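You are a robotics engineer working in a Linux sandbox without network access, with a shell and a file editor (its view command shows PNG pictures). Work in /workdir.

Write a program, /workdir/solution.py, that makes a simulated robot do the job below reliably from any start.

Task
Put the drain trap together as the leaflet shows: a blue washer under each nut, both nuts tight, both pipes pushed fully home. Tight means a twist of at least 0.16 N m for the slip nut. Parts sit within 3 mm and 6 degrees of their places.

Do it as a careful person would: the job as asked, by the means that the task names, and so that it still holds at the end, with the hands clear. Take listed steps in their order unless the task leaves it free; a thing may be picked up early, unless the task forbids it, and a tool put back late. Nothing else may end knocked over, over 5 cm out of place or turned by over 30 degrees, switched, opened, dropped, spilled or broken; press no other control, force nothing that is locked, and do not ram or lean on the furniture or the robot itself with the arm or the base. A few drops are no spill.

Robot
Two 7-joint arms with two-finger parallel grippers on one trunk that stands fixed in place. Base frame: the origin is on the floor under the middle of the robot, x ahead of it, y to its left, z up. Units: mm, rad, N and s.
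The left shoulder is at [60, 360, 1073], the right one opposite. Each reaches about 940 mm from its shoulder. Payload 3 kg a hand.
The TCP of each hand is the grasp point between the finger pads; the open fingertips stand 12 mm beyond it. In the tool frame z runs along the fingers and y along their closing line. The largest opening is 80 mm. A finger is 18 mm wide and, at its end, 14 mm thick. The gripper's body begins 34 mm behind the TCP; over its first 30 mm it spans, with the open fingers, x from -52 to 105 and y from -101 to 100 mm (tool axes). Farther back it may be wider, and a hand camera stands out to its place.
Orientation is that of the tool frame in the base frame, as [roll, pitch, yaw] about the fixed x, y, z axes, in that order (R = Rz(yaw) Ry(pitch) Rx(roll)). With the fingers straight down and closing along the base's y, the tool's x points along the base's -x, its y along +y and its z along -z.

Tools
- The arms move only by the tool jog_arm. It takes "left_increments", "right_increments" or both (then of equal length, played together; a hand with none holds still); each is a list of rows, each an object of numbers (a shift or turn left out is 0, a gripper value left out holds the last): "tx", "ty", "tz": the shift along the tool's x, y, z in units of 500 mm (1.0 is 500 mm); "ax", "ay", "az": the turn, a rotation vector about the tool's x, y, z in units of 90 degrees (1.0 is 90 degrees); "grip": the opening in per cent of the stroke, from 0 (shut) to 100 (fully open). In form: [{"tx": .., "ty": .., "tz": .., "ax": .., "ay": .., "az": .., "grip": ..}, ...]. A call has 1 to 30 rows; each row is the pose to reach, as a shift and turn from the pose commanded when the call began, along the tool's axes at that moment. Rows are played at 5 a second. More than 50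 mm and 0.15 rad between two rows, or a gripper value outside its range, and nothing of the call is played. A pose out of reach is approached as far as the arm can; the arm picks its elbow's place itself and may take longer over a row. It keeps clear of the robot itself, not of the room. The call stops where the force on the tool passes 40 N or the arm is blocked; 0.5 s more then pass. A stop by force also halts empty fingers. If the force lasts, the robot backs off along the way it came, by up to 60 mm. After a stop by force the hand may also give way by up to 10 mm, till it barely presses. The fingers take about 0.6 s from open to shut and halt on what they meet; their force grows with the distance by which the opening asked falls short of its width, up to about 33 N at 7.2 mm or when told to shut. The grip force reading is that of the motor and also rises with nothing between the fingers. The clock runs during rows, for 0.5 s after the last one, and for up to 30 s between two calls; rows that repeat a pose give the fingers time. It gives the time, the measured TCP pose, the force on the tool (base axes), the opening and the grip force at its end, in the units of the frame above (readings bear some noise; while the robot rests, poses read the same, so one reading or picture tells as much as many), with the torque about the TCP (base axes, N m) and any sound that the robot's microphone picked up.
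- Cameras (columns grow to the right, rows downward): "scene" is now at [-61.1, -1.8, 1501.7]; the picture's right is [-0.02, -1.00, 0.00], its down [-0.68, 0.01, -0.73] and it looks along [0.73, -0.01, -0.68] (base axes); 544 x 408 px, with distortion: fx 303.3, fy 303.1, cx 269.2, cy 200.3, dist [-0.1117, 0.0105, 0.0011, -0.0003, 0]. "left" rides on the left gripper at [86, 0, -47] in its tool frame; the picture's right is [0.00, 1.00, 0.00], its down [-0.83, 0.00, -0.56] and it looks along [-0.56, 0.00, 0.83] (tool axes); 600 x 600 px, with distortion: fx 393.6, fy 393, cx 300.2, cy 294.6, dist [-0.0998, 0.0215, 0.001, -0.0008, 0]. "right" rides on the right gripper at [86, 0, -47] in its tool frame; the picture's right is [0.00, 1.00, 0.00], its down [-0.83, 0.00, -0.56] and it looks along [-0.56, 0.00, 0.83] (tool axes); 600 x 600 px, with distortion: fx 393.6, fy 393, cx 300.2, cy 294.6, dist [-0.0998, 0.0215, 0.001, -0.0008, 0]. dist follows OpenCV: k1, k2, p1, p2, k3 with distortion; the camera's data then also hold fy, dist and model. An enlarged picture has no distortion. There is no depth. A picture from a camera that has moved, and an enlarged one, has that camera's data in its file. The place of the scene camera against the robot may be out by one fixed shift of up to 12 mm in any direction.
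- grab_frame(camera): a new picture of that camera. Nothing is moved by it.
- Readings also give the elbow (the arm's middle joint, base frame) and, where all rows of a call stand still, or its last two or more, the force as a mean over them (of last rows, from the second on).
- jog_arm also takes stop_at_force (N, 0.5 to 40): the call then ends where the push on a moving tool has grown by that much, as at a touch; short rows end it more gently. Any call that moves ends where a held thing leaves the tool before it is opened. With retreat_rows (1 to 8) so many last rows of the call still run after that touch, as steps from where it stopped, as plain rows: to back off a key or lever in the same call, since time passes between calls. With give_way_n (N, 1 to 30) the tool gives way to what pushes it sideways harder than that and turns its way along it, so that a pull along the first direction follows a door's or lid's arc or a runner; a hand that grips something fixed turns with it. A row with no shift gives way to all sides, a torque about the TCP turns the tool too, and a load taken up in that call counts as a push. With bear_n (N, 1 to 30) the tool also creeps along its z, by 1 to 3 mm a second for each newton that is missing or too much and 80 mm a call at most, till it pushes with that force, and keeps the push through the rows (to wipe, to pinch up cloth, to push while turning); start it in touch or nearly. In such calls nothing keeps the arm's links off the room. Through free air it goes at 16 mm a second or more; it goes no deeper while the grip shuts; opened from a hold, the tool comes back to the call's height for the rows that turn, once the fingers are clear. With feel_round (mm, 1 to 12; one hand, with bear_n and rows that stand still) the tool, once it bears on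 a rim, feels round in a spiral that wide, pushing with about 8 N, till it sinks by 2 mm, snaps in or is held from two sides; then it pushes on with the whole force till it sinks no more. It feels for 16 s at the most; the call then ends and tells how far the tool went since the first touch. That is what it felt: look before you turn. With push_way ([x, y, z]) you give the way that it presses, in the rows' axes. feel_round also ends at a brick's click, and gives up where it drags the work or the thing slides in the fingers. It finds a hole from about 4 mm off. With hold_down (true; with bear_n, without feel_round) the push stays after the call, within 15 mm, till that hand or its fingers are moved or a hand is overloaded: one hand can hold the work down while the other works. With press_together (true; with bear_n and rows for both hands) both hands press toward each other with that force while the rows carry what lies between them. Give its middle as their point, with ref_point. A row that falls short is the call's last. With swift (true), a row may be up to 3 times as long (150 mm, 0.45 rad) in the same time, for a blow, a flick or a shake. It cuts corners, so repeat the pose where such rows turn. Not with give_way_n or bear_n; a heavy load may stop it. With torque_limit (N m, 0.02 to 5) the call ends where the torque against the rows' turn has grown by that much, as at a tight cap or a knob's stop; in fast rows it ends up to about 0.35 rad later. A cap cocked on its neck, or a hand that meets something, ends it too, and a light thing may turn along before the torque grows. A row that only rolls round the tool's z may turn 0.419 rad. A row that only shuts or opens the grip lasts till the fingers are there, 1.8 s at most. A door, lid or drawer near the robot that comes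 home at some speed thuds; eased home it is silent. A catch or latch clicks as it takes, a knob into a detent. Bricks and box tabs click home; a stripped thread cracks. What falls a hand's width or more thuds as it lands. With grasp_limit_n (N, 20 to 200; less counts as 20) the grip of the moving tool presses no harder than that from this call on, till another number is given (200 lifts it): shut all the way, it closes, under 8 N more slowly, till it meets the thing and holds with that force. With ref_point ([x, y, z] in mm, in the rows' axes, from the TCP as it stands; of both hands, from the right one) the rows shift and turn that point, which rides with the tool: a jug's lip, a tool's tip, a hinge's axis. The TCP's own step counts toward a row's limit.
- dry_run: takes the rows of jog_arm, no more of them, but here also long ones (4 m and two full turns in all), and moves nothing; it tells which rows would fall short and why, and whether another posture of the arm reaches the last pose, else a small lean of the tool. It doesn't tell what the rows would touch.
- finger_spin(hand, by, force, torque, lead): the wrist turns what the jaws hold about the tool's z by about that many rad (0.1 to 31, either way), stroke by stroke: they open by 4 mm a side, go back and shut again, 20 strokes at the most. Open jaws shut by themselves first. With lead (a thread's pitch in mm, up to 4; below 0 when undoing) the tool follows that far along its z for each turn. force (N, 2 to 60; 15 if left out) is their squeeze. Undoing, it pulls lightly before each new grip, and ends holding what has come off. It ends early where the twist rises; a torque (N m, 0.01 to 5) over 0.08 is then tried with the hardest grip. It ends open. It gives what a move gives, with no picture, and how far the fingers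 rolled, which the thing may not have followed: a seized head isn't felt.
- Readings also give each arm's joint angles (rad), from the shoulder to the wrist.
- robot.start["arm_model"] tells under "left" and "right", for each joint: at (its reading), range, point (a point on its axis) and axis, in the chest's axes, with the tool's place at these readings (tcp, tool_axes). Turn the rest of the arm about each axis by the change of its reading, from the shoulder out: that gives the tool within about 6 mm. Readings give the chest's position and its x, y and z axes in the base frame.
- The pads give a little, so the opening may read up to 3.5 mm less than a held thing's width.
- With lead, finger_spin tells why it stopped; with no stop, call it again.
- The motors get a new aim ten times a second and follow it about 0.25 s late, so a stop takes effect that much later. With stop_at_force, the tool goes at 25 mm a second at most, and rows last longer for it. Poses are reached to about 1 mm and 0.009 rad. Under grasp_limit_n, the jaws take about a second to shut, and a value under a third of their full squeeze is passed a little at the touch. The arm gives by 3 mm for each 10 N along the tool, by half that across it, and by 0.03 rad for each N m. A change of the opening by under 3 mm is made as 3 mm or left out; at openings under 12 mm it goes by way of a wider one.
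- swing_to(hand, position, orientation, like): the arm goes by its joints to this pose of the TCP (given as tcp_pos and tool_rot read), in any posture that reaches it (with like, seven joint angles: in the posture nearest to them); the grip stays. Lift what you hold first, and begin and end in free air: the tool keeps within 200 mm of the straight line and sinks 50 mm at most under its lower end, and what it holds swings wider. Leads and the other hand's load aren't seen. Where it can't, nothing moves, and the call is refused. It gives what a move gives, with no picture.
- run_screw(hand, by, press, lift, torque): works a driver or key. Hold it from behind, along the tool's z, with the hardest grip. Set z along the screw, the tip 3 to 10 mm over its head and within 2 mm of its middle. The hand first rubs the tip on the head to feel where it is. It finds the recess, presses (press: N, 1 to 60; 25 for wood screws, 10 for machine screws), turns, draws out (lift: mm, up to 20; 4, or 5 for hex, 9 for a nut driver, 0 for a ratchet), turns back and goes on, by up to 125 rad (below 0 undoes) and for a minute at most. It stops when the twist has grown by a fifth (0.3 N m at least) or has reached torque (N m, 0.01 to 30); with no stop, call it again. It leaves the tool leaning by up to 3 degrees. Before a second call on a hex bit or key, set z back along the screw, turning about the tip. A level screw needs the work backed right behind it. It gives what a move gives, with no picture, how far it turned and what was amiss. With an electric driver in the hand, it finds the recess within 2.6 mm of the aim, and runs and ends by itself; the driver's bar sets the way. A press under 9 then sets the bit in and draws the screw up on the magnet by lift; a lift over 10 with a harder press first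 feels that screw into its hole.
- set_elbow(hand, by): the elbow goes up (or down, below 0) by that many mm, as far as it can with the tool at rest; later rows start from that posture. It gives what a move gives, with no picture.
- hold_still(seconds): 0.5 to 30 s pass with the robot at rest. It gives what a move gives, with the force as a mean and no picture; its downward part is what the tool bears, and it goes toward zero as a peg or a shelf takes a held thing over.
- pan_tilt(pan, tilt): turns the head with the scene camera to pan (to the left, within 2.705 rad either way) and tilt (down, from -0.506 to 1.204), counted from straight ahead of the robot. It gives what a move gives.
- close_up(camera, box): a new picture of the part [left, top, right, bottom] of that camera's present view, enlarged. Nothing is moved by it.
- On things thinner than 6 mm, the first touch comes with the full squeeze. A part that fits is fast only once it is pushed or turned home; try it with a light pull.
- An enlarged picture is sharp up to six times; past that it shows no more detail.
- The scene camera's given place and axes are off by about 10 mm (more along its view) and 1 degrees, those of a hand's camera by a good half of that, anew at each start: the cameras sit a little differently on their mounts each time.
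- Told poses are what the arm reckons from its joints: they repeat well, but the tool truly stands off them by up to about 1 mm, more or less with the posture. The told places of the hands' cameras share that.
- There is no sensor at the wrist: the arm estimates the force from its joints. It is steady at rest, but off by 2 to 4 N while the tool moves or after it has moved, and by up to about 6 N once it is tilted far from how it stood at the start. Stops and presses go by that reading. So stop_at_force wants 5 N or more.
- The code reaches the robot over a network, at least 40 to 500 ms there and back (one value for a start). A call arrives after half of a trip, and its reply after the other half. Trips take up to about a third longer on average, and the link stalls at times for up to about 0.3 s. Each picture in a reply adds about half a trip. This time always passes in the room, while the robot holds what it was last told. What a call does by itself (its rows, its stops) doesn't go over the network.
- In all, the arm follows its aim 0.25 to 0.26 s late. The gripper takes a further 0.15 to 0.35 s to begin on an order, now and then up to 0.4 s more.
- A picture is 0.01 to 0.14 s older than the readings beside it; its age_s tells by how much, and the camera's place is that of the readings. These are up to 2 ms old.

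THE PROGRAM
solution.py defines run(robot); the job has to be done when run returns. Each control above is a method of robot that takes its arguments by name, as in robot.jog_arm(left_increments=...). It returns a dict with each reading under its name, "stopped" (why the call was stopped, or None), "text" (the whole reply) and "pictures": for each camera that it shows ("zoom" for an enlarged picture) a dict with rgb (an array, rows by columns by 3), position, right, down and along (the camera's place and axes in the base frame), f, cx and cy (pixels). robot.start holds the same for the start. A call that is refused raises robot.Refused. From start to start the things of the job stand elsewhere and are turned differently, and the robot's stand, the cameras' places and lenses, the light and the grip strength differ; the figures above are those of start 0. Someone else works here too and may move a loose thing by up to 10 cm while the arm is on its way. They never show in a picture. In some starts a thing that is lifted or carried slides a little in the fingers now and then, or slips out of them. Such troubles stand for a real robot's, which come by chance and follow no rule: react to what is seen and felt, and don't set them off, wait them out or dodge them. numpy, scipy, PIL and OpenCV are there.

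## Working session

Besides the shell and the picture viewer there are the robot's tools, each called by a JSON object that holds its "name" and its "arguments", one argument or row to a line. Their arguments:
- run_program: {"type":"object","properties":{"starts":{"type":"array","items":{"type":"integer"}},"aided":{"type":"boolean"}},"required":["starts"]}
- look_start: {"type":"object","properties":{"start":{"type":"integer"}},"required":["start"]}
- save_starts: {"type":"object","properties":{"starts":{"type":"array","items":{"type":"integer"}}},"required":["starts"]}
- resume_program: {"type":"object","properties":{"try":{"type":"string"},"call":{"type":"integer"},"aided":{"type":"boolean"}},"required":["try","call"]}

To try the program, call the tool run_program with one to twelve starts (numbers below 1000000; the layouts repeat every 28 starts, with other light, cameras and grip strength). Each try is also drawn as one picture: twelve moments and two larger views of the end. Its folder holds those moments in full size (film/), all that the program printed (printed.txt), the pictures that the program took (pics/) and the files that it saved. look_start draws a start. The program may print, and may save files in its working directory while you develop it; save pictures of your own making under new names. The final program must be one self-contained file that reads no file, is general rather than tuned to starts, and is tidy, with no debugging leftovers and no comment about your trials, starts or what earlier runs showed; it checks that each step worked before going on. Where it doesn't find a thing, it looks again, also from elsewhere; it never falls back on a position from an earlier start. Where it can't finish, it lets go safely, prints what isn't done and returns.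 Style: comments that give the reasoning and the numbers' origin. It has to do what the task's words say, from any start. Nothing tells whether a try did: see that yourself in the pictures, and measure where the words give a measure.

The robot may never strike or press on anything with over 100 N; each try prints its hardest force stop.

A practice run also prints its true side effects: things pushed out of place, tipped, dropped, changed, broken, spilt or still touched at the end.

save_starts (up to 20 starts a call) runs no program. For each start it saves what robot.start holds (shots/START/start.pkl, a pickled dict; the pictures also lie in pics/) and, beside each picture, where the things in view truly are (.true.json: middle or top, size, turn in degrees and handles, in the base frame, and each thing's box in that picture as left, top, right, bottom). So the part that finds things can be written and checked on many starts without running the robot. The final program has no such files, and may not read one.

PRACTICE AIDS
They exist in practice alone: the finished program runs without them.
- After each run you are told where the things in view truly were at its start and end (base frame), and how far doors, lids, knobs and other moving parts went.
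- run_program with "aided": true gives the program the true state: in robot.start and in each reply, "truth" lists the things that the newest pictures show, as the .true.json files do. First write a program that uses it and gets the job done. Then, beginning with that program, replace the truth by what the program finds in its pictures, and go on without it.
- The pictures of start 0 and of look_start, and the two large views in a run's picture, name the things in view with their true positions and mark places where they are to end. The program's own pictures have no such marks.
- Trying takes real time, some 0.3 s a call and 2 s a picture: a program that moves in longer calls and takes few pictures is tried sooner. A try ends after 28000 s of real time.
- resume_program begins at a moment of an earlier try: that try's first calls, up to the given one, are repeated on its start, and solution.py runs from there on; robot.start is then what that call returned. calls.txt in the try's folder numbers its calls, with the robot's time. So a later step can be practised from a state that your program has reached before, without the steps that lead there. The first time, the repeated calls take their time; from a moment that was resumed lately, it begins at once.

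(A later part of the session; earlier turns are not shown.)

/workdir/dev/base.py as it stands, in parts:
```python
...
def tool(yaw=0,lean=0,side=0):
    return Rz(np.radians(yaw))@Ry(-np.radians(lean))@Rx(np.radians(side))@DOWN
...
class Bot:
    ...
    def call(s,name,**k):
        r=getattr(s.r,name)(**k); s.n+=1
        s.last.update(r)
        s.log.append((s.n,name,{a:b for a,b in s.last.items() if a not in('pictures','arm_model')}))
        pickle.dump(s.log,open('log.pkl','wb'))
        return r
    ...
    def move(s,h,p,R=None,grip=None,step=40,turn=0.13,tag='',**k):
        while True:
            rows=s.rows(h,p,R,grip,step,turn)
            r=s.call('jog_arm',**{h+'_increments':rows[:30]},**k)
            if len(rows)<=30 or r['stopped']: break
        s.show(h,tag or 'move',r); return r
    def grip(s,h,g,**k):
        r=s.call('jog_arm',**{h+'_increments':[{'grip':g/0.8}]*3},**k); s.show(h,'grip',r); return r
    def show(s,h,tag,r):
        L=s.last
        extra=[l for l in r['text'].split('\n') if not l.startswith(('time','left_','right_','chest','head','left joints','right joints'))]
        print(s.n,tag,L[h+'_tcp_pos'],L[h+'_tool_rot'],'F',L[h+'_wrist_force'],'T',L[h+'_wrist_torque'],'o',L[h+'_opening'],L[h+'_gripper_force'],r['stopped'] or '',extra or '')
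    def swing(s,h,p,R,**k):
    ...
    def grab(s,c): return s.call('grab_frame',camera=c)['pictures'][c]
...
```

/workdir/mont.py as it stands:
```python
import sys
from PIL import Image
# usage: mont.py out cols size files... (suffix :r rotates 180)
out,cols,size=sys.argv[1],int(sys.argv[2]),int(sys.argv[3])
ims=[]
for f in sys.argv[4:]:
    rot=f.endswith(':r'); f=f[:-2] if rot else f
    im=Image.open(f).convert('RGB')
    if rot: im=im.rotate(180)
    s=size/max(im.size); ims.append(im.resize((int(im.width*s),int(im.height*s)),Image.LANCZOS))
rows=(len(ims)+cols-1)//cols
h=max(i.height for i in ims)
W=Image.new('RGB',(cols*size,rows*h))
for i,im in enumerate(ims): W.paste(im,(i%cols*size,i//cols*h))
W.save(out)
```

View /workdir/pics/m.png

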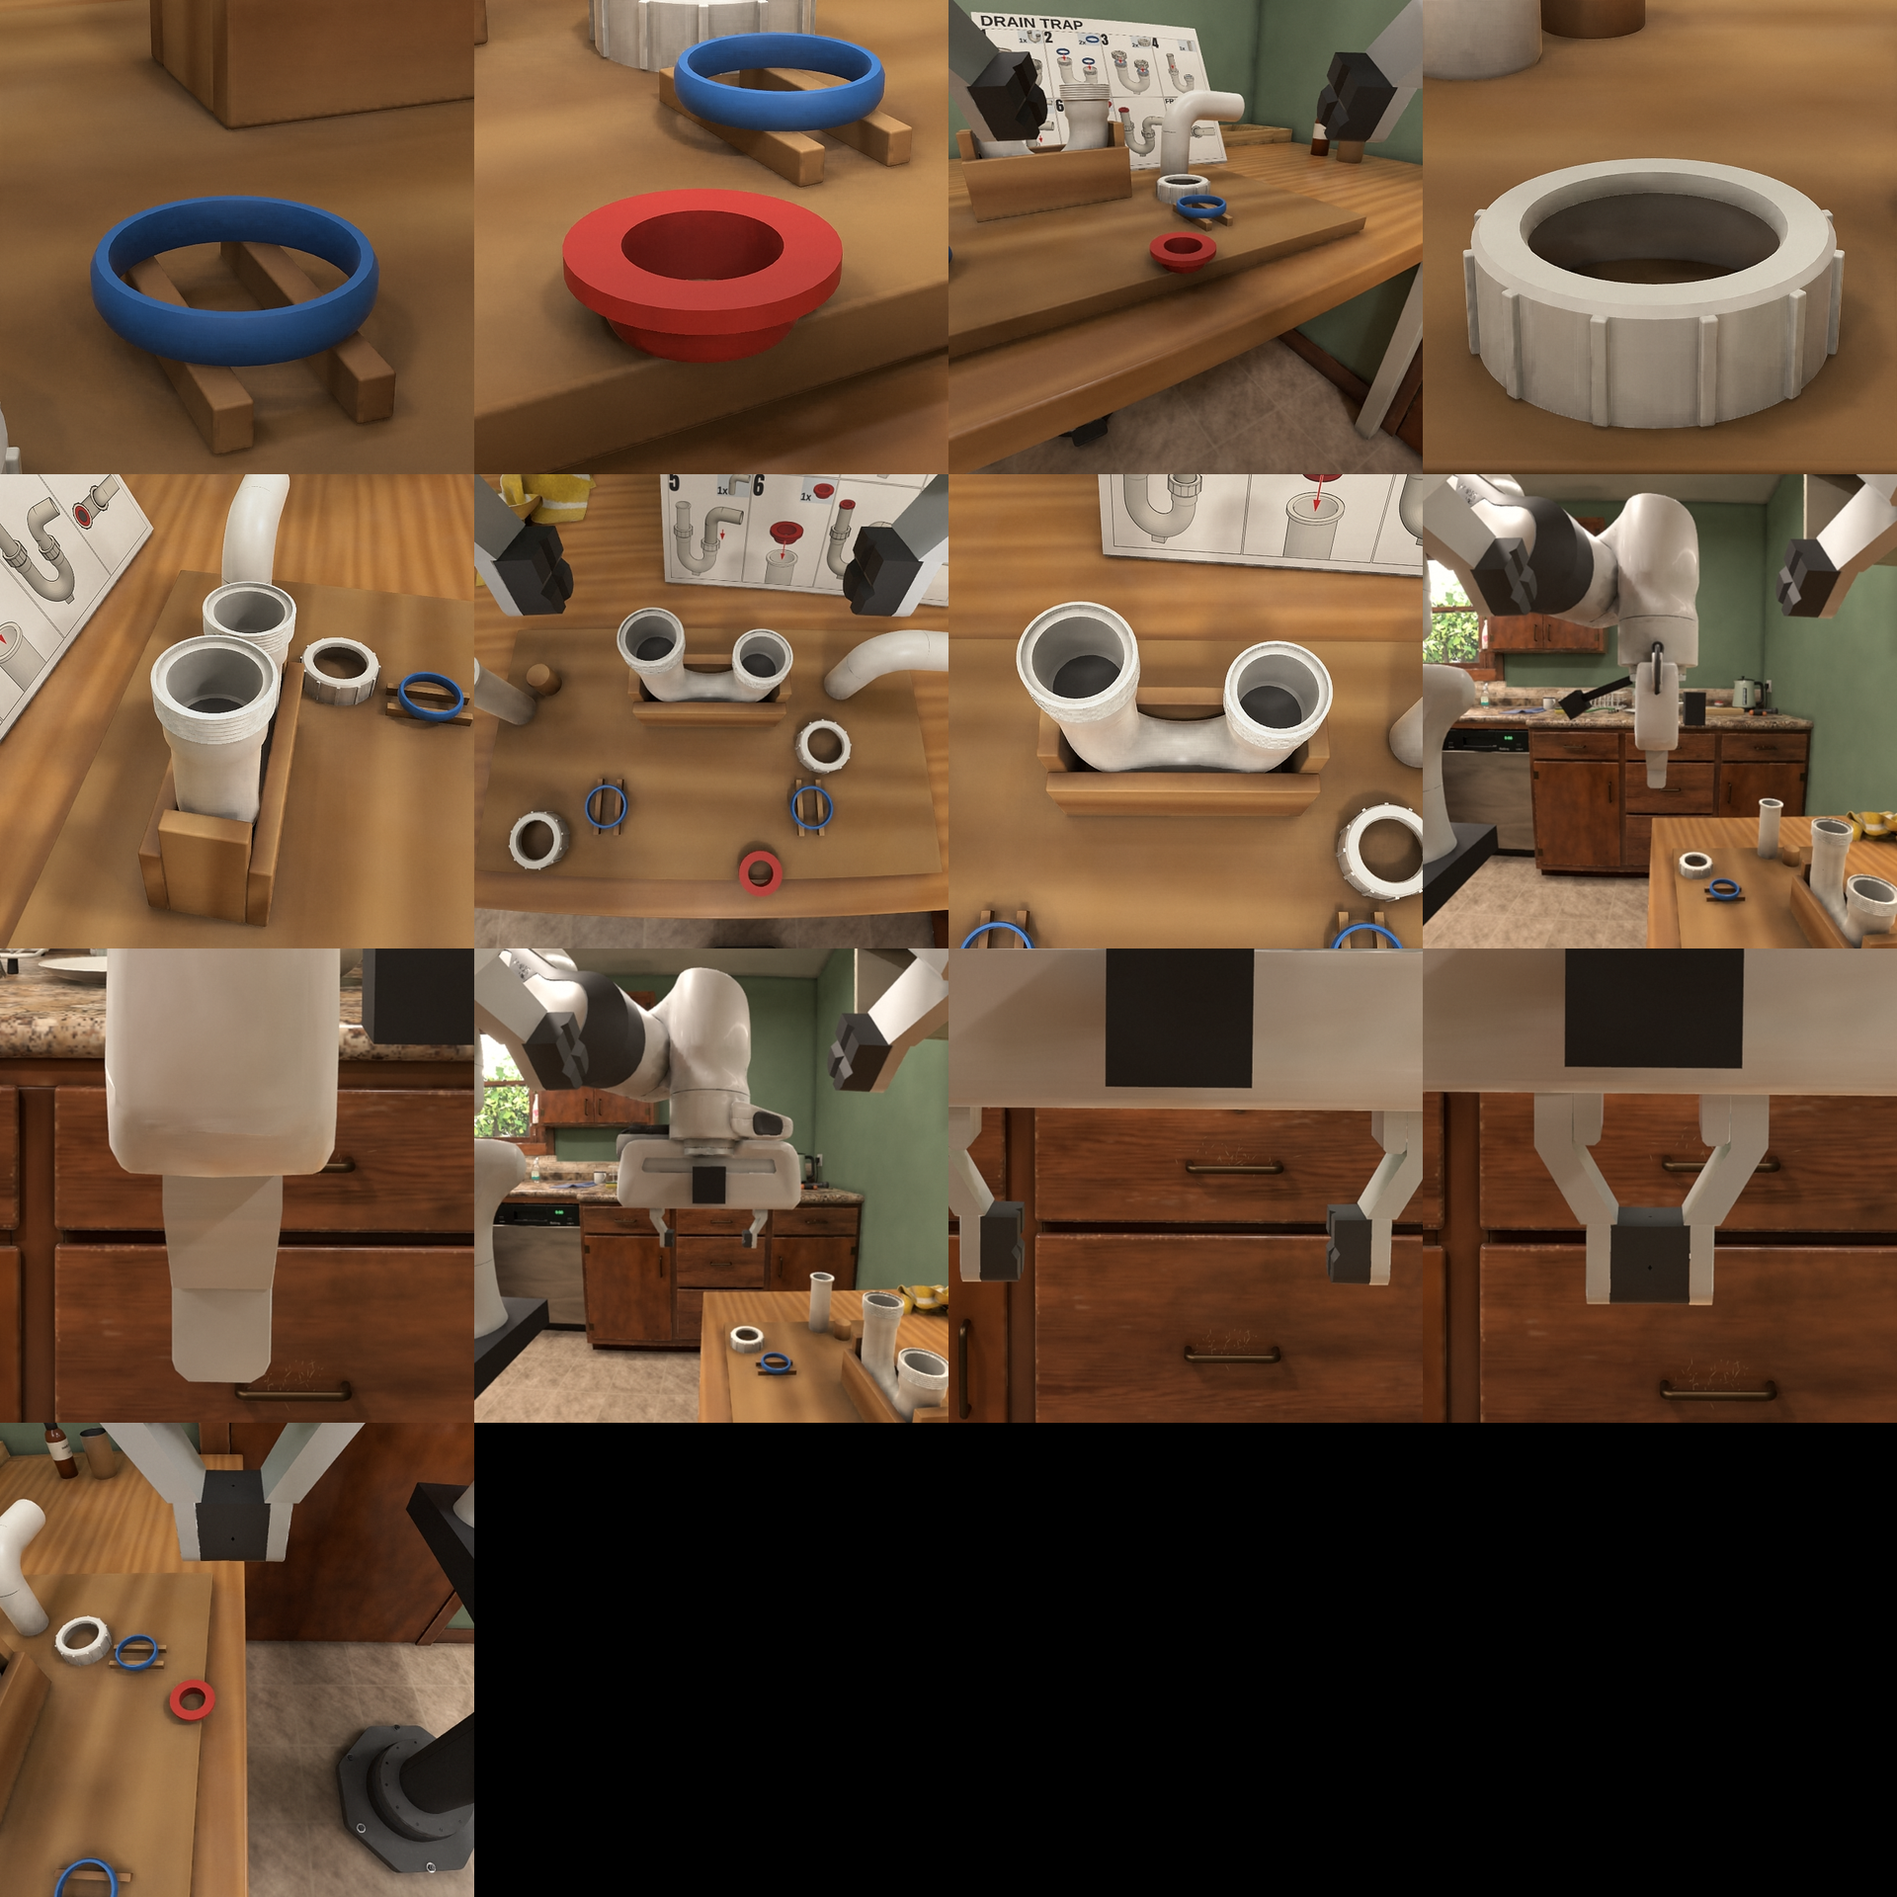

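```bash
cd /workdir/dev; cat >> base.py <<'E'
def truth(b,*names):
    r=b.call('grab_frame',camera='scene')
    for t in r.get('truth',[]):
        if any(n in t['name'] for n in names): print('   TRUE',t['name'],t['centre'],'yaw',t['yaw'],'tilt',t['tilt'],t['foot_top_z'])
def tr(b,*names):
    for t in b.last.get('truth',[]):
        if any(n in t['name'] for n in names): print('   TRUE',t['name'],t['centre'],'yaw',t['yaw'],'tilt',t['tilt'],t['foot_top_z'])
E
cat > e2.py <<'E'
def run(robot):
    b=Bot(robot); y0=115; h='left'
    b.move('right',[480,-300,1100])
    b.move(h,[668,225,850],tool(),grip=60); b.grab(h)
    b.move(h,[668,225,785])
    b.move(h,[668,225,760],stop_at_force=6,step=3,tag='touch')
    b.move(h,[668,225,785]); b.move(h,[668,225,779.5],tool()); b.grab(h)
    b.grip(h,42); b.grab(h); tr(b,'slip washer')
    b.move(h,[668,225,960]); b.grab(h); tr(b,'slip washer')
    b.move(h,[793,160,960]); b.move(h,[793,160,935],tool()); b.grab(h); tr(b,'slip washer','bend')
    b.move(h,[793,160,905],stop_at_force=6,step=3,tag='touch'); b.grab(h); tr(b,'slip washer','bend')
    b.grip(h,60); b.move(h,[793,160,960]); b.grab(h); tr(b,'slip washer','bend')
    b.move(h,[631,297,960],grip=80); b.move(h,[631,297,800]); b.grab(h);  b.move(h,[631,297,774],tool());
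    b.grip(h,0); b.move(h,[631,297,970]); b.grab(h); tr(b,'nut')
    b.move(h,[793,160,970]); b.move(h,[793,160,945],tool()); b.grab(h); tr(b,'nut','bend')
    b.move(h,[793,160,905],stop_at_force=6,step=3,tag='touch'); b.grab(h); tr(b,'nut','bend')
    for i in range(3):
        r=b.call('finger_spin',hand=h,by=6.3,force=20,torque=0.22,lead=3); b.show(h,'spin',r); b.grab(h); tr(b,'nut','bend')
    print(r)
E
cat base.py e2.py > ../solution.py
```

```text
(no output)
```

{"name": "run_program", "arguments": {
  "starts": [4],
  "aided": true
}}

```text
start 4: the program ran to its end; ended at 122 s after 38 calls; force stops 0; side effects: none; picture: runs/006_start4/film.png
truly, at the start (base frame, mm): slip washer middle [668.0, 225.0, 770.0], turned -90.0 degrees; slip washer middle [668.0, 5.0, 770.0], turned -90.0 degrees; flanged tailpiece middle [779.0, 346.0, 812.0], turned 169.0 degrees; outlet elbow middle [813.0, -85.0, 815.0], turned -90.0 degrees; flange washer middle [602.0, 62.0, 764.0], turned 162.0 degrees; slip nut middle [631.0, 297.0, 768.0], turned 105.0 degrees; slip nut middle [735.0, -14.0, 768.0], turned -89.0 degrees
truly, at the end (base frame, mm): slip washer middle [794.0, 160.0, 907.0], turned -89.0 degrees; slip washer middle [668.0, 5.0, 770.0], turned -90.0 degrees; flanged tailpiece middle [779.0, 346.0, 812.0], turned 169.0 degrees; outlet elbow middle [813.0, -85.0, 815.0], turned -90.0 degrees; flange washer middle [602.0, 62.0, 764.0], turned 162.0 degrees; slip nut middle [793.0, 160.0, 905.0], turned 107.0 degrees; slip nut middle [735.0, -14.0, 768.0], turned -89.0 degrees; trap bend middle [793.0, 115.0, 832.0], turned -90.0 degrees; trap board middle [743.0, 115.0, 789.0], turned -90.0 degrees; drain trap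 leaflet middle [1059.0, -36.0, 873.0], turned -94.0 degrees; dish towel middle [1111.0, 417.0, 763.0], its own corners [[980.0, 471.0, 744.0], [1070.0, 432.0, 741.0], [1244.0, 388.0, 742.0], [1108.0, 322.0, 742.0]], 22% lying open
 [0.07, -0.12, -0.1], 'left_opening': 74.0, 'left_gripper_force': 0.0, 'left_joint angles': [0.045, 0.878, 0.335, 1.19, -0.269, 1.117, -1.691], 'left_elbow': [351.2, 320.0, 1215.3], 'right_tcp_pos': [479.3, -299.7, 1099.4], 'right_tool_rot': [3.142, 0.0, 3.141], 'right_wrist_force': [-0.8, -0.2, -1.6], 'right_mean force': [-0.78, -0.24, -1.67], 'right_wrist_torque': [-0.06, -0.09, 0.24], 'right_opening': 79.9, 'right_gripper_force': 0.1, 'right_joint angles': [0.325, -0.405, -0.166, 2.412, -0.072, 1.131, 0.202], 'right_elbow': [17.1, -389.0, 1395.9], 'chest position': [-0.0, -0.2, 1073.0], 'chest axes': [[1.0, 0.0, 0.0], [0.0, 1.0, 0.0], [0.0, 0.0, 1.0]], 'head pan, tilt': [0.152, 0.731], 'fingers rolled': 5.55, 'strokes': 4, 'truth': [{'name': 'slip washer', 'centre': [794.0, 160.0, 907.0], 'size': [46.0, 46.0, 8.0], 'yaw': -89.0, 'tilt': 0, 'foot_top_z': [903.0, 911.0]}, {'name': 'slip washer', 'centre': [668.0, 5.0, 770.0], 'size': [46.0, 46.0, 8.0], 'yaw': -90.0, 'tilt': 0, 'foot_top_z': [766.0, 774.0]}, {'name': 'flanged tailpiece', 'centre': [779.0, 346.0, 812.0], 'size': [44.0, 44.0, 108.0], 'yaw': 169.0, 'tilt': 0, 'foot_top_z': [758.0, 866.0]}, {'name': 'outlet elbow', 'centre': [813.0, -85.0, 815.0], 'size': [114.0, 38.0, 116.0], 'yaw': -90.0, 'tilt': 4, 'foot_top_z': [753.0, 876.0]}, {'name': 'flange washer', 'centre': [602.0, 62.0, 764.0], 'size': [44.0, 44.0, 13.0], 'yaw': 162.0, 'tilt': 0, 'foot_top_z': [758.0, 771.0]}, {'name': 'slip nut', 'centre': [793.0, 160.0, 905.0], 'size': [60.0, 60.0, 20.0], 'yaw': 107.0, 'tilt': 0, 'foot_top_z':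 [895.0, 915.0]}, {'name': 'slip nut', 'centre': [735.0, -14.0, 768.0], 'size': [60.0, 60.0, 20.0], 'yaw': -89.0, 'tilt': 0, 'foot_top_z': [758.0, 777.0]}, {'name': 'trap bend', 'centre': [793.0, 115.0, 832.0], 'size': [141.0, 51.0, 148.0], 'yaw': -90.0, 'tilt': 0, 'foot_top_z': [758.0, 906.0]}, {'name': 'trap board', 'centre': [743.0, 115.0, 789.0], 'size': [520.0, 300.0, 98.0], 'yaw': -90.0, 'tilt': 0, 'foot_top_z': [740.0, 838.0]}, {'name': 'drain trap leaflet', 'centre': [1059.0, -36.0, 873.0], 'size': [420.0, 193.0, 265.0], 'yaw': -94.0, 'tilt': 0, 'foot_top_z': [740.0, 1005.0]}, {'name': 'dish towel', 'centre': [1111.0, 417.0, 763.0], 'corners': [[1047.0, 495.0, 765.0], [980.0, 471.0, 744.0], [1187.0, 312.0, 741.0], [1249.0, 337.0, 753.0]], 'top_z': 812.0, 'own_corners': [[980.0, 471.0, 744.0], [1070.0, 432.0, 741.0], [1244.0, 388.0, 742.0], [1108.0, 322.0, 742.0]], 'lies_open': 0.22}], 'pictures': {}}
```

```bash
cd /workdir; grep -v -E "668.0, 5.0|735.0, -14" runs/006_start4/printed.txt | cut -c1-330 | head -60; P=runs/006_start4/pics; python3 mont.py pics/m.png 4 400 $(ls $P/*.png | grep -v 000_ | head -12| sed 's/$/:r/')
```

```text
1 move [479.6, -300.4, 1099.1] [3.138, 0.0, -3.141] F [-0.5, 1.0, 1.0] T [0.05, -0.17, 0.09] o 79.9 0.1  
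2 move [668.5, 225.3, 850.7] [3.14, -0.002, -3.141] F [-1.9, -0.2, 0.0] T [-0.02, -0.19, -0.08] o 59.9 0.0  
4 move [667.2, 224.2, 784.3] [3.142, 0.0, 3.14] F [0.1, 0.3, -0.7] T [-0.09, 0.04, -0.01] o 59.9 0.0  
5 touch [667.9, 224.9, 770.1] [3.142, 0.0, 3.14] F [-0.6, 0.2, -0.5] T [-0.06, -0.03, 0.05] o 59.9 0.1 stopped in row 7 (left hand): the force on the tool changed by as much as was asked; the commanded pose now lies on the row's line, as far along as the tool got ["stopped in row 7 (left hand): the force on the tool changed by a
6 move [668.1, 225.5, 784.9] [3.142, 0.0, 3.14] F [-0.9, -0.8, -1.1] T [0.1, -0.22, 0.0] o 59.9 0.1  
7 move [668.3, 224.4, 780.5] [3.142, 0.0, 3.14] F [-1.7, -0.8, -0.6] T [-0.07, -0.14, -0.04] o 59.9 0.2  
9 grip [668.1, 224.4, 780.3] [3.142, 0.0, 3.14] F [-1.8, -0.7, -0.9] T [-0.02, -0.16, -0.04] o 45.2 17.2  
   TRUE slip washer [668.0, 225.0, 770.0] yaw -90.0 tilt 1 [766.0, 774.0]
11 move [667.0, 224.9, 958.5] [3.142, -0.002, 3.14] F [-1.1, 0.4, -1.8] T [-0.02, -0.16, -0.1] o 45.2 17.6  
   TRUE slip washer [667.0, 226.0, 950.0] yaw -90.0 tilt 1 [945.0, 954.0]
13 move [794.1, 161.2, 960.9] [3.142, 0.0, 3.14] F [-1.0, -1.4, -0.7] T [0.14, -0.06, 0.02] o 45.2 17.9  
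14 move [793.2, 160.0, 936.6] [3.142, 0.002, 3.14] F [-0.9, 0.4, 0.7] T [-0.08, 0.02, -0.05] o 45.2 17.6  
   TRUE slip washer [793.0, 161.0, 925.0] yaw -90.0 tilt 1 [921.0, 929.0]
   TRUE trap bend [793.0, 115.0, 832.0] yaw -90.0 tilt 0 [758.0, 906.0]
16 touch [792.8, 160.3, 918.4] [3.142, 0.0, 3.14] F [-1.3, 0.0, 1.5] T [-0.17, -0.01, 0.0] o 45.2 17.6 stopped in row 8 (left hand): the force on the tool changed by as much as was asked; the commanded pose now lies on the row's line, as far along as the tool got ["stopped in row 8 (left hand): the force on the tool changed by a
   TRUE slip washer [793.0, 161.0, 908.0] yaw -90.0 tilt 1 [904.0, 913.0]
   TRUE trap bend [793.0, 115.0, 832.0] yaw -90.0 tilt 0 [758.0, 906.0]
18 grip [793.2, 159.6, 918.5] [3.142, 0.0, 3.14] F [-1.5, 0.2, 0.3] T [-0.06, -0.09, -0.1] o 60.1 0.1  
19 move [792.8, 159.5, 960.4] [3.142, 0.0, 3.14] F [-0.5, -1.3, -0.8] T [0.09, -0.06, 0.0] o 60.1 0.0  
   TRUE slip washer [793.0, 160.0, 907.0] yaw -91.0 tilt 0 [903.0, 911.0]
   TRUE trap bend [793.0, 115.0, 832.0] yaw -90.0 tilt 0 [758.0, 906.0]
21 move [629.4, 296.7, 959.9] [-3.14, 0.002, -3.138] F [-0.3, -0.7, -1.5] T [0.05, -0.09, -0.11] o 79.9 0.1  
22 move [631.6, 296.9, 800.1] [3.141, -0.002, -3.138] F [-1.5, -0.5, -0.1] T [0.06, -0.18, -0.08] o 79.9 0.1  
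24 move [631.0, 297.2, 774.3] [3.141, 0.0, -3.136] F [-0.6, -0.7, -0.6] T [0.03, -0.05, 0.02] o 79.9 0.1  
25 grip [630.8, 297.1, 774.0] [3.141, -0.002, 3.14] F [0.3, -0.2, -0.7] T [-0.02, -0.01, 0.09] o 58.5 30.0  
26 move [630.4, 296.9, 969.3] [3.141, -0.004, 3.14] F [-0.6, -1.4, -1.2] T [0.12, 0.0, 0.0] o 58.5 29.8  
   TRUE slip nut [631.0, 298.0, 964.0] yaw 105.0 tilt 0 [954.0, 973.0]
28 move [792.9, 161.0, 972.4] [3.141, 0.0, 3.14] F [-1.5, 0.3, -1.2] T [-0.18, -0.11, -0.07] o 58.5 29.4  
29 move [793.3, 159.2, 943.6] [3.141, -0.002, 3.14] F [-0.1, 0.3, -1.0] T [-0.09, 0.02, -0.03] o 58.5 29.8  
   TRUE slip nut [794.0, 160.0, 938.0] yaw 105.0 tilt 0 [928.0, 947.0]
   TRUE trap bend [793.0, 115.0, 832.0] yaw -90.0 tilt 0 [758.0, 906.0]
31 touch [793.1, 159.6, 917.7] [3.141, -0.002, 3.14] F [-1.5, -0.4, 1.0] T [0.02, -0.07, 0.07] o 58.5 29.7 stopped in row 11 (left hand): the force on the tool changed by as much as was asked; the commanded pose now lies on the row's line, as far along as the tool got ["stopped in row 11 (left hand): the force on the tool change
   TRUE slip nut [794.0, 161.0, 912.0] yaw 105.0 tilt 0 [902.0, 921.0]
   TRUE trap bend [793.0, 115.0, 832.0] yaw -90.0 tilt 0 [758.0, 906.0]
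33 spin [793.3, 159.3, 915.3] [3.136, -0.002, -0.023] F [-0.3, -1.4, 0.7] T [0.13, -0.01, 0.07] o 73.6 0.0  ['fingers rolled: 6.301', 'strokes: 3']
   TRUE slip nut [794.0, 160.0, 909.0] yaw 104.0 tilt 0 [900.0, 919.0]
   TRUE trap bend [793.0, 115.0, 832.0] yaw -90.0 tilt 0 [758.0, 906.0]
35 spin [792.2, 159.0, 912.9] [3.124, -0.002, -0.045] F [-0.2, -0.5, -0.2] T [0.02, 0.03, 0.06] o 73.6 0.0  ['fingers rolled: 6.301', 'strokes: 3']
   TRUE slip nut [793.0, 160.0, 907.0] yaw 103.0 tilt 0 [897.0, 917.0]
   TRUE trap bend [793.0, 115.0, 832.0] yaw -90.0 tilt 0 [758.0, 906.0]
37 spin [792.3, 160.0, 911.6] [3.138, 0.016, 1.066] F [-1.1, -0.5, 0.7] T [0.07, -0.12, -0.1] o 74.0 0.0 the twist at the wrist rose to the torque asked for ['fingers rolled: 5.55', 'strokes: 4', 'stopped: the twist at the wrist rose to the torque asked for']
   TRUE slip nut [793.0, 160.0, 905.0] yaw 107.0 tilt 0 [895.0, 915.0]
   TRUE trap bend [793.0, 115.0, 832.0] yaw -90.0 tilt 0 [758.0, 906.0]
```

View /workdir/pics/m.png

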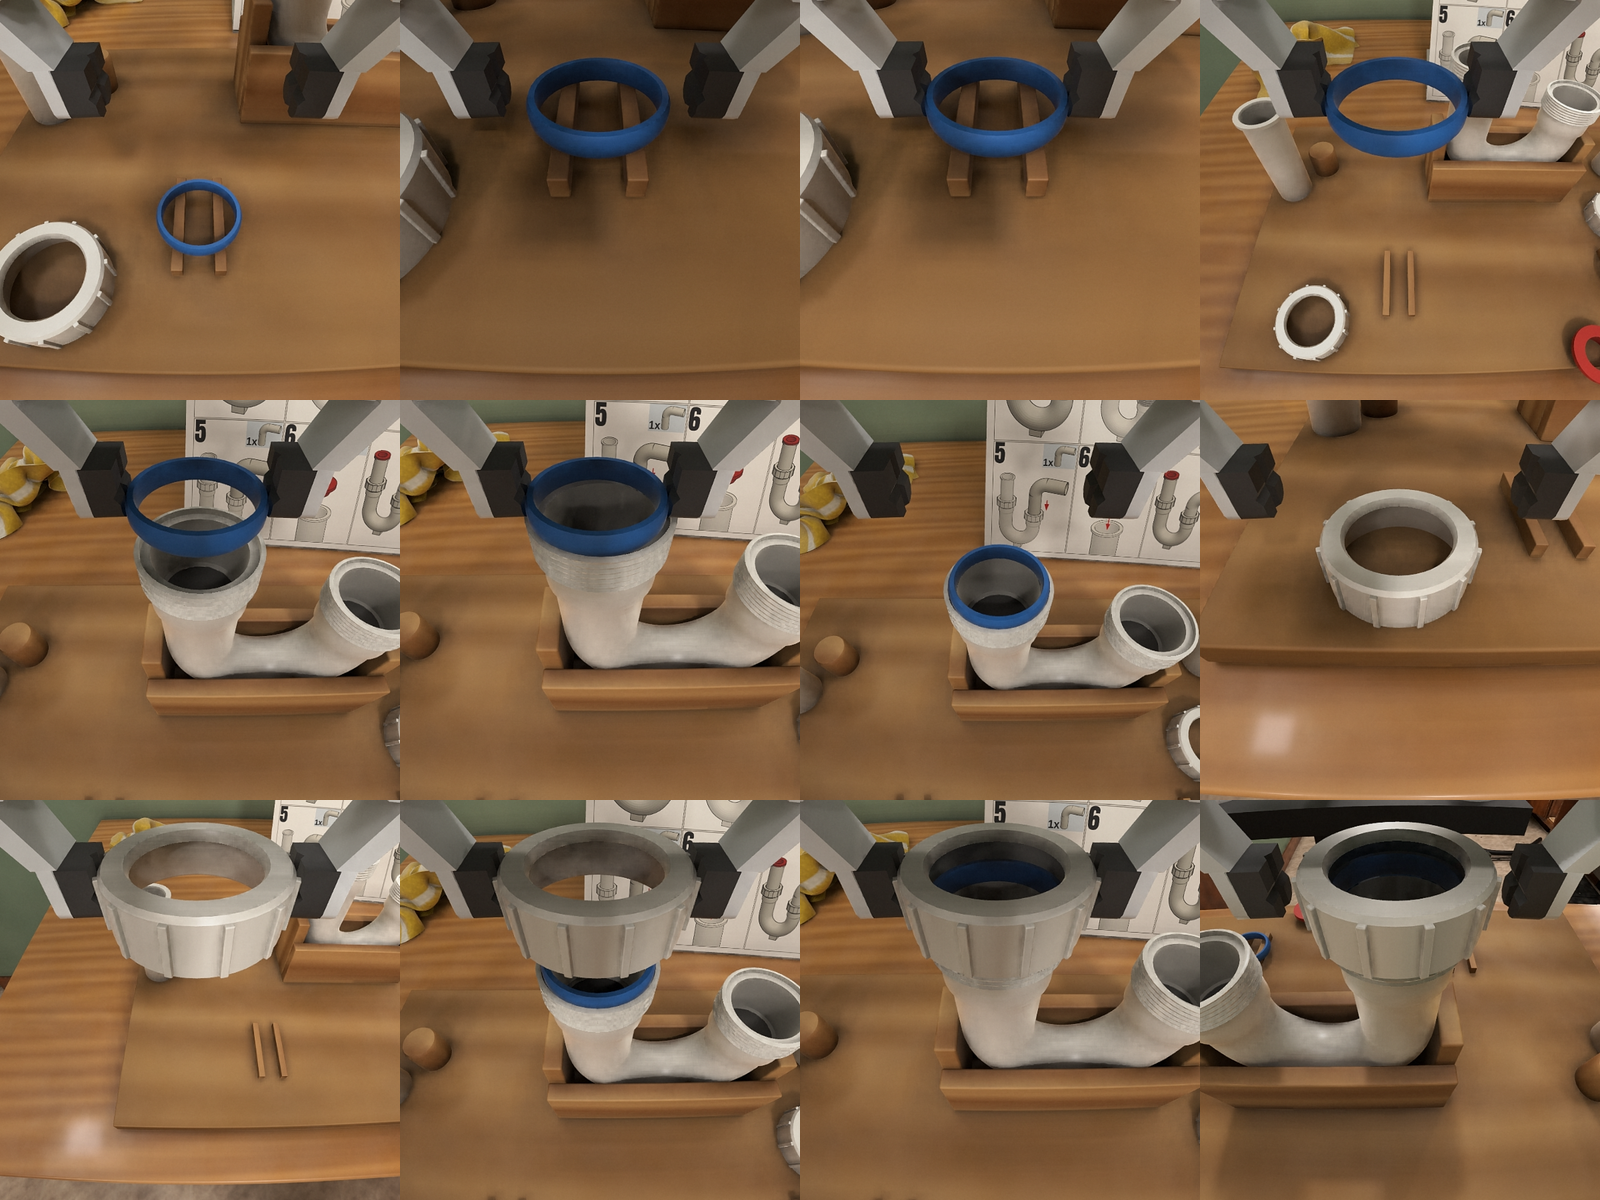

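```bash
cd /workdir/dev; sed -i "s/r\['stopped'\] or '',extra or '')/(r['stopped'] or '')[:90],[e[:200] for e in extra if not e.startswith('stopped')] or '')/" base.py; cat > e3.py <<'E'
def run(robot):
    b=Bot(robot); y0=115; h='left'
    b.move(h,[793,160,980]); b.move(h,[779,346,980],tool(),grip=80); b.move(h,[779,346,900],tool()); b.grab(h)
    b.move(h,[779,346,848],tool()); b.grip(h,0); b.grab(h); tr(b,'tail')
    b.move(h,[779,346,1040]); b.move(h,[793,160,1040],tool()); b.move(h,[793,160,1015],tool()); b.grab(h); tr(b,'tail','bend')
    b.move(h,[793,160,940],stop_at_force=8,step=3,tag='touch'); b.grab(h); tr(b,'tail','bend')
    b.move(h,[793,160,940],stop_at_force=15,step=2,tag='push'); b.grab(h); tr(b,'tail','bend')
    for f in (10,20,28):
        r=b.call('jog_arm',left_increments=[{}]*10,bear_n=f); b.show(h,'bear',r); tr(b,'tail','bend')
    b.grab(h)
E
cat base.py e3.py > ../solution.py
```

```text
(no output)
```

{"name": "resume_program", "arguments": {
  "try": "runs/006_start4",
  "call": 38,
  "aided": true
}}

```text
start 4: the program ran to its end; ended at 150 s after 19 calls; force stops 0; side effects: tailpiece is still touched; picture: runs/007_start4/film.png
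truly, at the start (base frame, mm): slip washer middle [668.0, 225.0, 770.0], turned -90.0 degrees; slip washer middle [668.0, 5.0, 770.0], turned -90.0 degrees; flanged tailpiece middle [779.0, 346.0, 812.0], turned 169.0 degrees; outlet elbow middle [813.0, -85.0, 815.0], turned -90.0 degrees; flange washer middle [602.0, 62.0, 764.0], turned 162.0 degrees; slip nut middle [631.0, 297.0, 768.0], turned 105.0 degrees; slip nut middle [735.0, -14.0, 768.0], turned -89.0 degrees
truly, at the end (base frame, mm): slip washer middle [794.0, 161.0, 906.0], turned -89.0 degrees; slip washer middle [668.0, 5.0, 770.0], turned -90.0 degrees; flanged tailpiece middle [795.0, 161.0, 929.0], turned 169.0 degrees; outlet elbow middle [813.0, -85.0, 815.0], turned -90.0 degrees; flange washer middle [602.0, 62.0, 764.0], turned 162.0 degrees; slip nut middle [794.0, 162.0, 904.0], turned 107.0 degrees; slip nut middle [735.0, -14.0, 768.0], turned -89.0 degrees; trap bend middle [794.0, 115.0, 832.0], turned -90.0 degrees; trap board middle [743.0, 115.0, 789.0], turned -90.0 degrees; drain trap leaflet middle [1059.0, -36.0, 873.0], turned -94.0 degrees
] o 74.0 0.0  
2 move [778.3, 345.8, 979.7] [-3.14, 0.005, -3.138] F [-1.1, -0.8, -0.4] T [0.09, -0.18, -0.12] o 79.9 0.1  
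3 move [779.0, 346.1, 899.9] [-3.138, 0.0, -3.14] F [-1.8, -0.5, 0.4] T [-0.03, -0.14, -0.01] o 79.9 0.0  
5 move [779.1, 346.0, 847.9] [3.137, -0.003, -3.14] F [-0.9, -0.2, -0.5] T [-0.03, -0.08, -0.11] o 79.9 0.0  
6 grip [778.9, 346.2, 847.5] [3.134, -0.005, -3.14] F [-1.1, -0.7, -0.3] T [0.03, -0.16, -0.08] o 37.1 30.0  
   TRUE flanged tailpiece [779.0, 347.0, 812.0] yaw 169.0 tilt 0 [758.0, 866.0]
8 move [778.1, 347.1, 1040.3] [3.134, -0.005, -3.14] F [-0.9, -0.9, -0.7] T [0.14, 0.02, -0.05] o 37.1 30.0  
9 move [792.7, 160.3, 1041.1] [-3.138, 0.007, -3.141] F [-0.9, -0.5, 0.0] T [-0.04, 0.01, -0.07] o 37.1 30.1  
10 move [792.5, 159.1, 1014.2] [3.141, -0.003, 3.139] F [-1.4, -1.2, -0.7] T [0.04, -0.11, -0.04] o 37.1 29.6  
   TRUE flanged tailpiece [793.0, 160.0, 979.0] yaw 169.0 tilt 0 [925.0, 1033.0]
   TRUE trap bend [793.0, 115.0, 832.0] yaw -90.0 tilt 0 [758.0, 906.0]
12 touch [793.0, 159.8, 965.2] [3.14, -0.003, 3.139] F [-1.3, -0.2, 0.9] T [-0.02, -0.1, -0.08] o 37.1 30.1 stopped in row 20 (left hand): the force on the tool changed by as much as was asked; the  
   TRUE flanged tailpiece [794.0, 161.0, 930.0] yaw 169.0 tilt 0 [876.0, 984.0]
   TRUE trap bend [793.0, 115.0, 832.0] yaw -90.0 tilt 0 [758.0, 907.0]
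14 push [793.3, 160.6, 965.2] [-3.14, -0.002, 3.139] F [-0.9, -1.4, 0.7] T [0.0, -0.06, -0.05] o 37.1 30.0 stopped in row 7 (left hand): the force on the tool changed by as much as was asked; the c 
   TRUE flanged tailpiece [794.0, 161.0, 930.0] yaw 169.0 tilt 1 [875.0, 984.0]
   TRUE trap bend [793.0, 115.0, 832.0] yaw -90.0 tilt 1 [757.0, 907.0]
16 bear [793.0, 160.7, 965.1] [-3.138, 0.0, 3.14] F [-1.8, -1.0, 9.5] T [0.01, 0.01, -0.06] o 37.1 30.2  
   TRUE flanged tailpiece [794.0, 161.0, 929.0] yaw 169.0 tilt 1 [875.0, 984.0]
   TRUE trap bend [793.0, 115.0, 832.0] yaw -90.0 tilt 1 [757.0, 907.0]
17 bear [793.7, 160.8, 964.9] [-3.135, 0.005, 3.14] F [-3.5, 0.6, 21.1] T [-0.04, -0.11, -0.12] o 37.1 30.4  
   TRUE flanged tailpiece [794.0, 161.0, 929.0] yaw 169.0 tilt 1 [875.0, 984.0]
   TRUE trap bend [793.0, 115.0, 832.0] yaw -90.0 tilt 1 [757.0, 907.0]
18 bear [794.4, 161.0, 964.7] [-3.133, 0.01, 3.14] F [-4.5, 0.8, 28.0] T [-0.01, -0.06, -0.1] o 37.1 29.6  
   TRUE flanged tailpiece [795.0, 161.0, 929.0] yaw 169.0 tilt 1 [875.0, 984.0]
   TRUE trap bend [794.0, 115.0, 832.0] yaw -90.0 tilt 1 [757.0, 907.0]
```

```bash
cd /workdir; python3 - <<'E'
import pickle,numpy as np
from PIL import Image
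np.set_printoptions(precision=3,suppress=True,linewidth=200)
W=Image.new('RGB',(1200,8*130))
for s in range(8):
    d=pickle.load(open(f'shots/{s}/start.pkl','rb'))
    for j,h in enumerate(['left','right']):
        m=d['arm_model'][h]; R=np.array(m['tool_axes']).T; p=np.array(m['tcp'])+d['chest position']
        c=d['pictures'][h]
        print(s,h,R.T@(c['position']-p),R.T@c['along'],np.array(d[h+'_tcp_pos'])-p,c['f'],c['fy'],c['cx'],c['cy'],c['dist'],c['rgb'].shape)
        W.paste(Image.fromarray(c['rgb'][405:535]),(j*600,s*130))
W.save('pics/m.png')
E
```

```text
0 left [ 85.5    -0.365 -47.6  ] [-0.561 -0.001  0.828] [-0.2  0.   0.2] 393.6 393.0 300.2 294.6 [-0.1    0.021  0.001 -0.001  0.   ] (600, 600, 3)
0 right [ 85.443  -0.22  -47.503] [-0.562 -0.001  0.828] [-0.1 -0.1  0. ] 393.6 393.0 300.2 294.6 [-0.1    0.021  0.001 -0.001  0.   ] (600, 600, 3)
1 left [ 86.01   -0.112 -47.683] [-0.561  0.     0.828] [0.1 0.1 0. ] 393.6 393.0 300.2 294.6 [-0.1    0.021  0.001 -0.001  0.   ] (600, 600, 3)
1 right [ 86.124  -0.193 -47.457] [-0.562 -0.     0.827] [0.1 0.  0. ] 393.6 393.0 300.2 294.6 [-0.1    0.021  0.001 -0.001  0.   ] (600, 600, 3)
2 left [ 86.029  -0.188 -47.629] [-0.562 -0.001  0.827] [0.1 0.1 0. ] 393.6 393.0 300.2 294.6 [-0.1    0.021  0.001 -0.001  0.   ] (600, 600, 3)
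2 right [ 85.381  -0.203 -47.334] [-0.563 -0.001  0.827] [ 0.1 -0.1  0. ] 393.6 393.0 300.2 294.6 [-0.1    0.021  0.001 -0.001  0.   ] (600, 600, 3)
3 left [ 85.871  -0.397 -47.572] [-0.562 -0.001  0.827] [ 0.1 -0.2 -0.2] 393.6 393.0 300.2 294.6 [-0.1    0.021  0.001 -0.001  0.   ] (600, 600, 3)
3 right [ 85.677  -0.455 -47.243] [-0.562 -0.002  0.827] [ 0.1 -0.2  0. ] 393.6 393.0 300.2 294.6 [-0.1    0.021  0.001 -0.001  0.   ] (600, 600, 3)
4 left [ 85.8    -0.147 -47.6  ] [-0.563  0.001  0.827] [ 0.   0.1 -0.1] 393.6 393.0 300.2 294.6 [-0.1    0.021  0.001 -0.001  0.   ] (600, 600, 3)
4 right [ 85.576  -0.008 -47.443] [-0.563  0.     0.827] [0.  0.3 0.3] 393.6 393.0 300.2 294.6 [-0.1    0.021  0.001 -0.001  0.   ] (600, 600, 3)
5 left [ 85.69   -0.243 -47.417] [-0.562 -0.     0.827] [0.  0.1 0. ] 393.6 393.0 300.2 294.6 [-0.1    0.021  0.001 -0.001  0.   ] (600, 600, 3)
5 right [ 85.567  -0.464 -47.38 ] [-0.562 -0.     0.827] [ 0.1 -0.4 -0.2] 393.6 393.0 300.2 294.6 [-0.1    0.021  0.001 -0.001  0.   ] (600, 600, 3)
6 left [ 85.72    0.139 -47.886] [-0.562  0.     0.827] [-0.1  0.2  0. ] 393.6 393.0 300.2 294.6 [-0.1    0.021  0.001 -0.001  0.   ] (600, 600, 3)
6 right [ 85.877   0.194 -47.462] [-0.562 -0.     0.827] [0.  0.  0.3] 393.6 393.0 300.2 294.6 [-0.1    0.021  0.001 -0.001  0.   ] (600, 600, 3)
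7 left [ 90.614   0.44  -44.172] [-0.563  0.     0.826] [0.  0.2 0. ] 393.6 393.0 300.2 294.6 [-0.1    0.021  0.001 -0.001  0.   ] (600, 600, 3)
7 right [ 85.943   0.525 -47.504] [-0.563  0.     0.826] [0.  0.2 0. ] 393.6 393.0 300.2 294.6 [-0.1    0.021  0.001 -0.001  0.   ] (600, 600, 3)
```

View /workdir/pics/m.png

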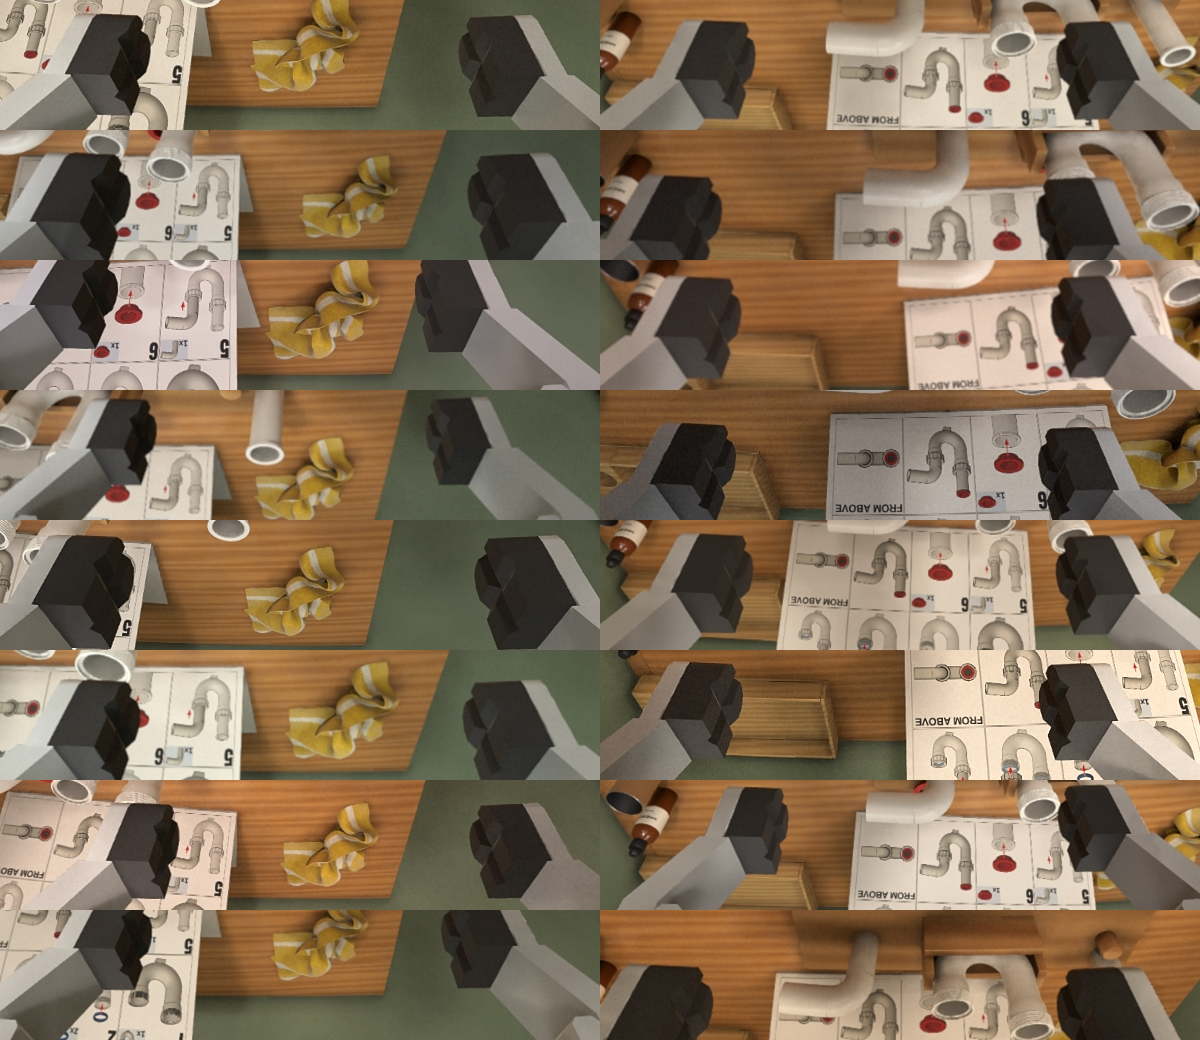

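```bash
cd /workdir; python3 - <<'E'
import pickle,numpy as np,cv2
from PIL import Image
im=cv2.imread('runs/006_start4/pics/023_left.png')
d=pickle.load(open('shots/5/start.pkl','rb'))
im=d['pictures']['right']['rgb'][...,::-1]
g=(255*(im/255.)**0.55).astype(np.uint8)
out=[]
for x0 in (0,420):
    c=cv2.resize(g[400:600,x0:x0+180],None,fx=4,fy=4,interpolation=cv2.INTER_CUBIC)
    for x in range(0,180,20): cv2.line(c,(x*4+2,0),(x*4+2,12),(0,255,0)); cv2.putText(c,str(x+x0),(x*4,24),0,0.4,(0,255,0))
    for y in range(0,200,20): cv2.line(c,(0,y*4+2),(12,y*4+2),(0,255,0)); cv2.putText(c,str(y+400),(14,y*4+6),0,0.4,(0,255,0))
    out.append(c)
cv2.imwrite('pics/m.png',np.hstack(out))
E
cat runs/005_start4/pics/029_zoom.json runs/005_start4/pics/035_zoom.json
```

```text
{"position": [560.5, -217.9, 1086.5], "right": [-1.0, 0.0003, -0.0048], "down": [-0.0047, 0.0998, 0.995], "along": [0.0007, 0.995, -0.0998], "f": 2104.6, "cx": 298.0, "cy": 544.0, "age_s": 0.033}{"position": [560.4, -218.0, 1086.5], "right": [-1.0, 0.0018, -0.0044], "down": [-0.0042, 0.1004, 0.9949], "along": [0.0023, 0.995, -0.1003], "f": 2104.6, "cx": 292.6, "cy": 544.0, "age_s": 0.027}
```

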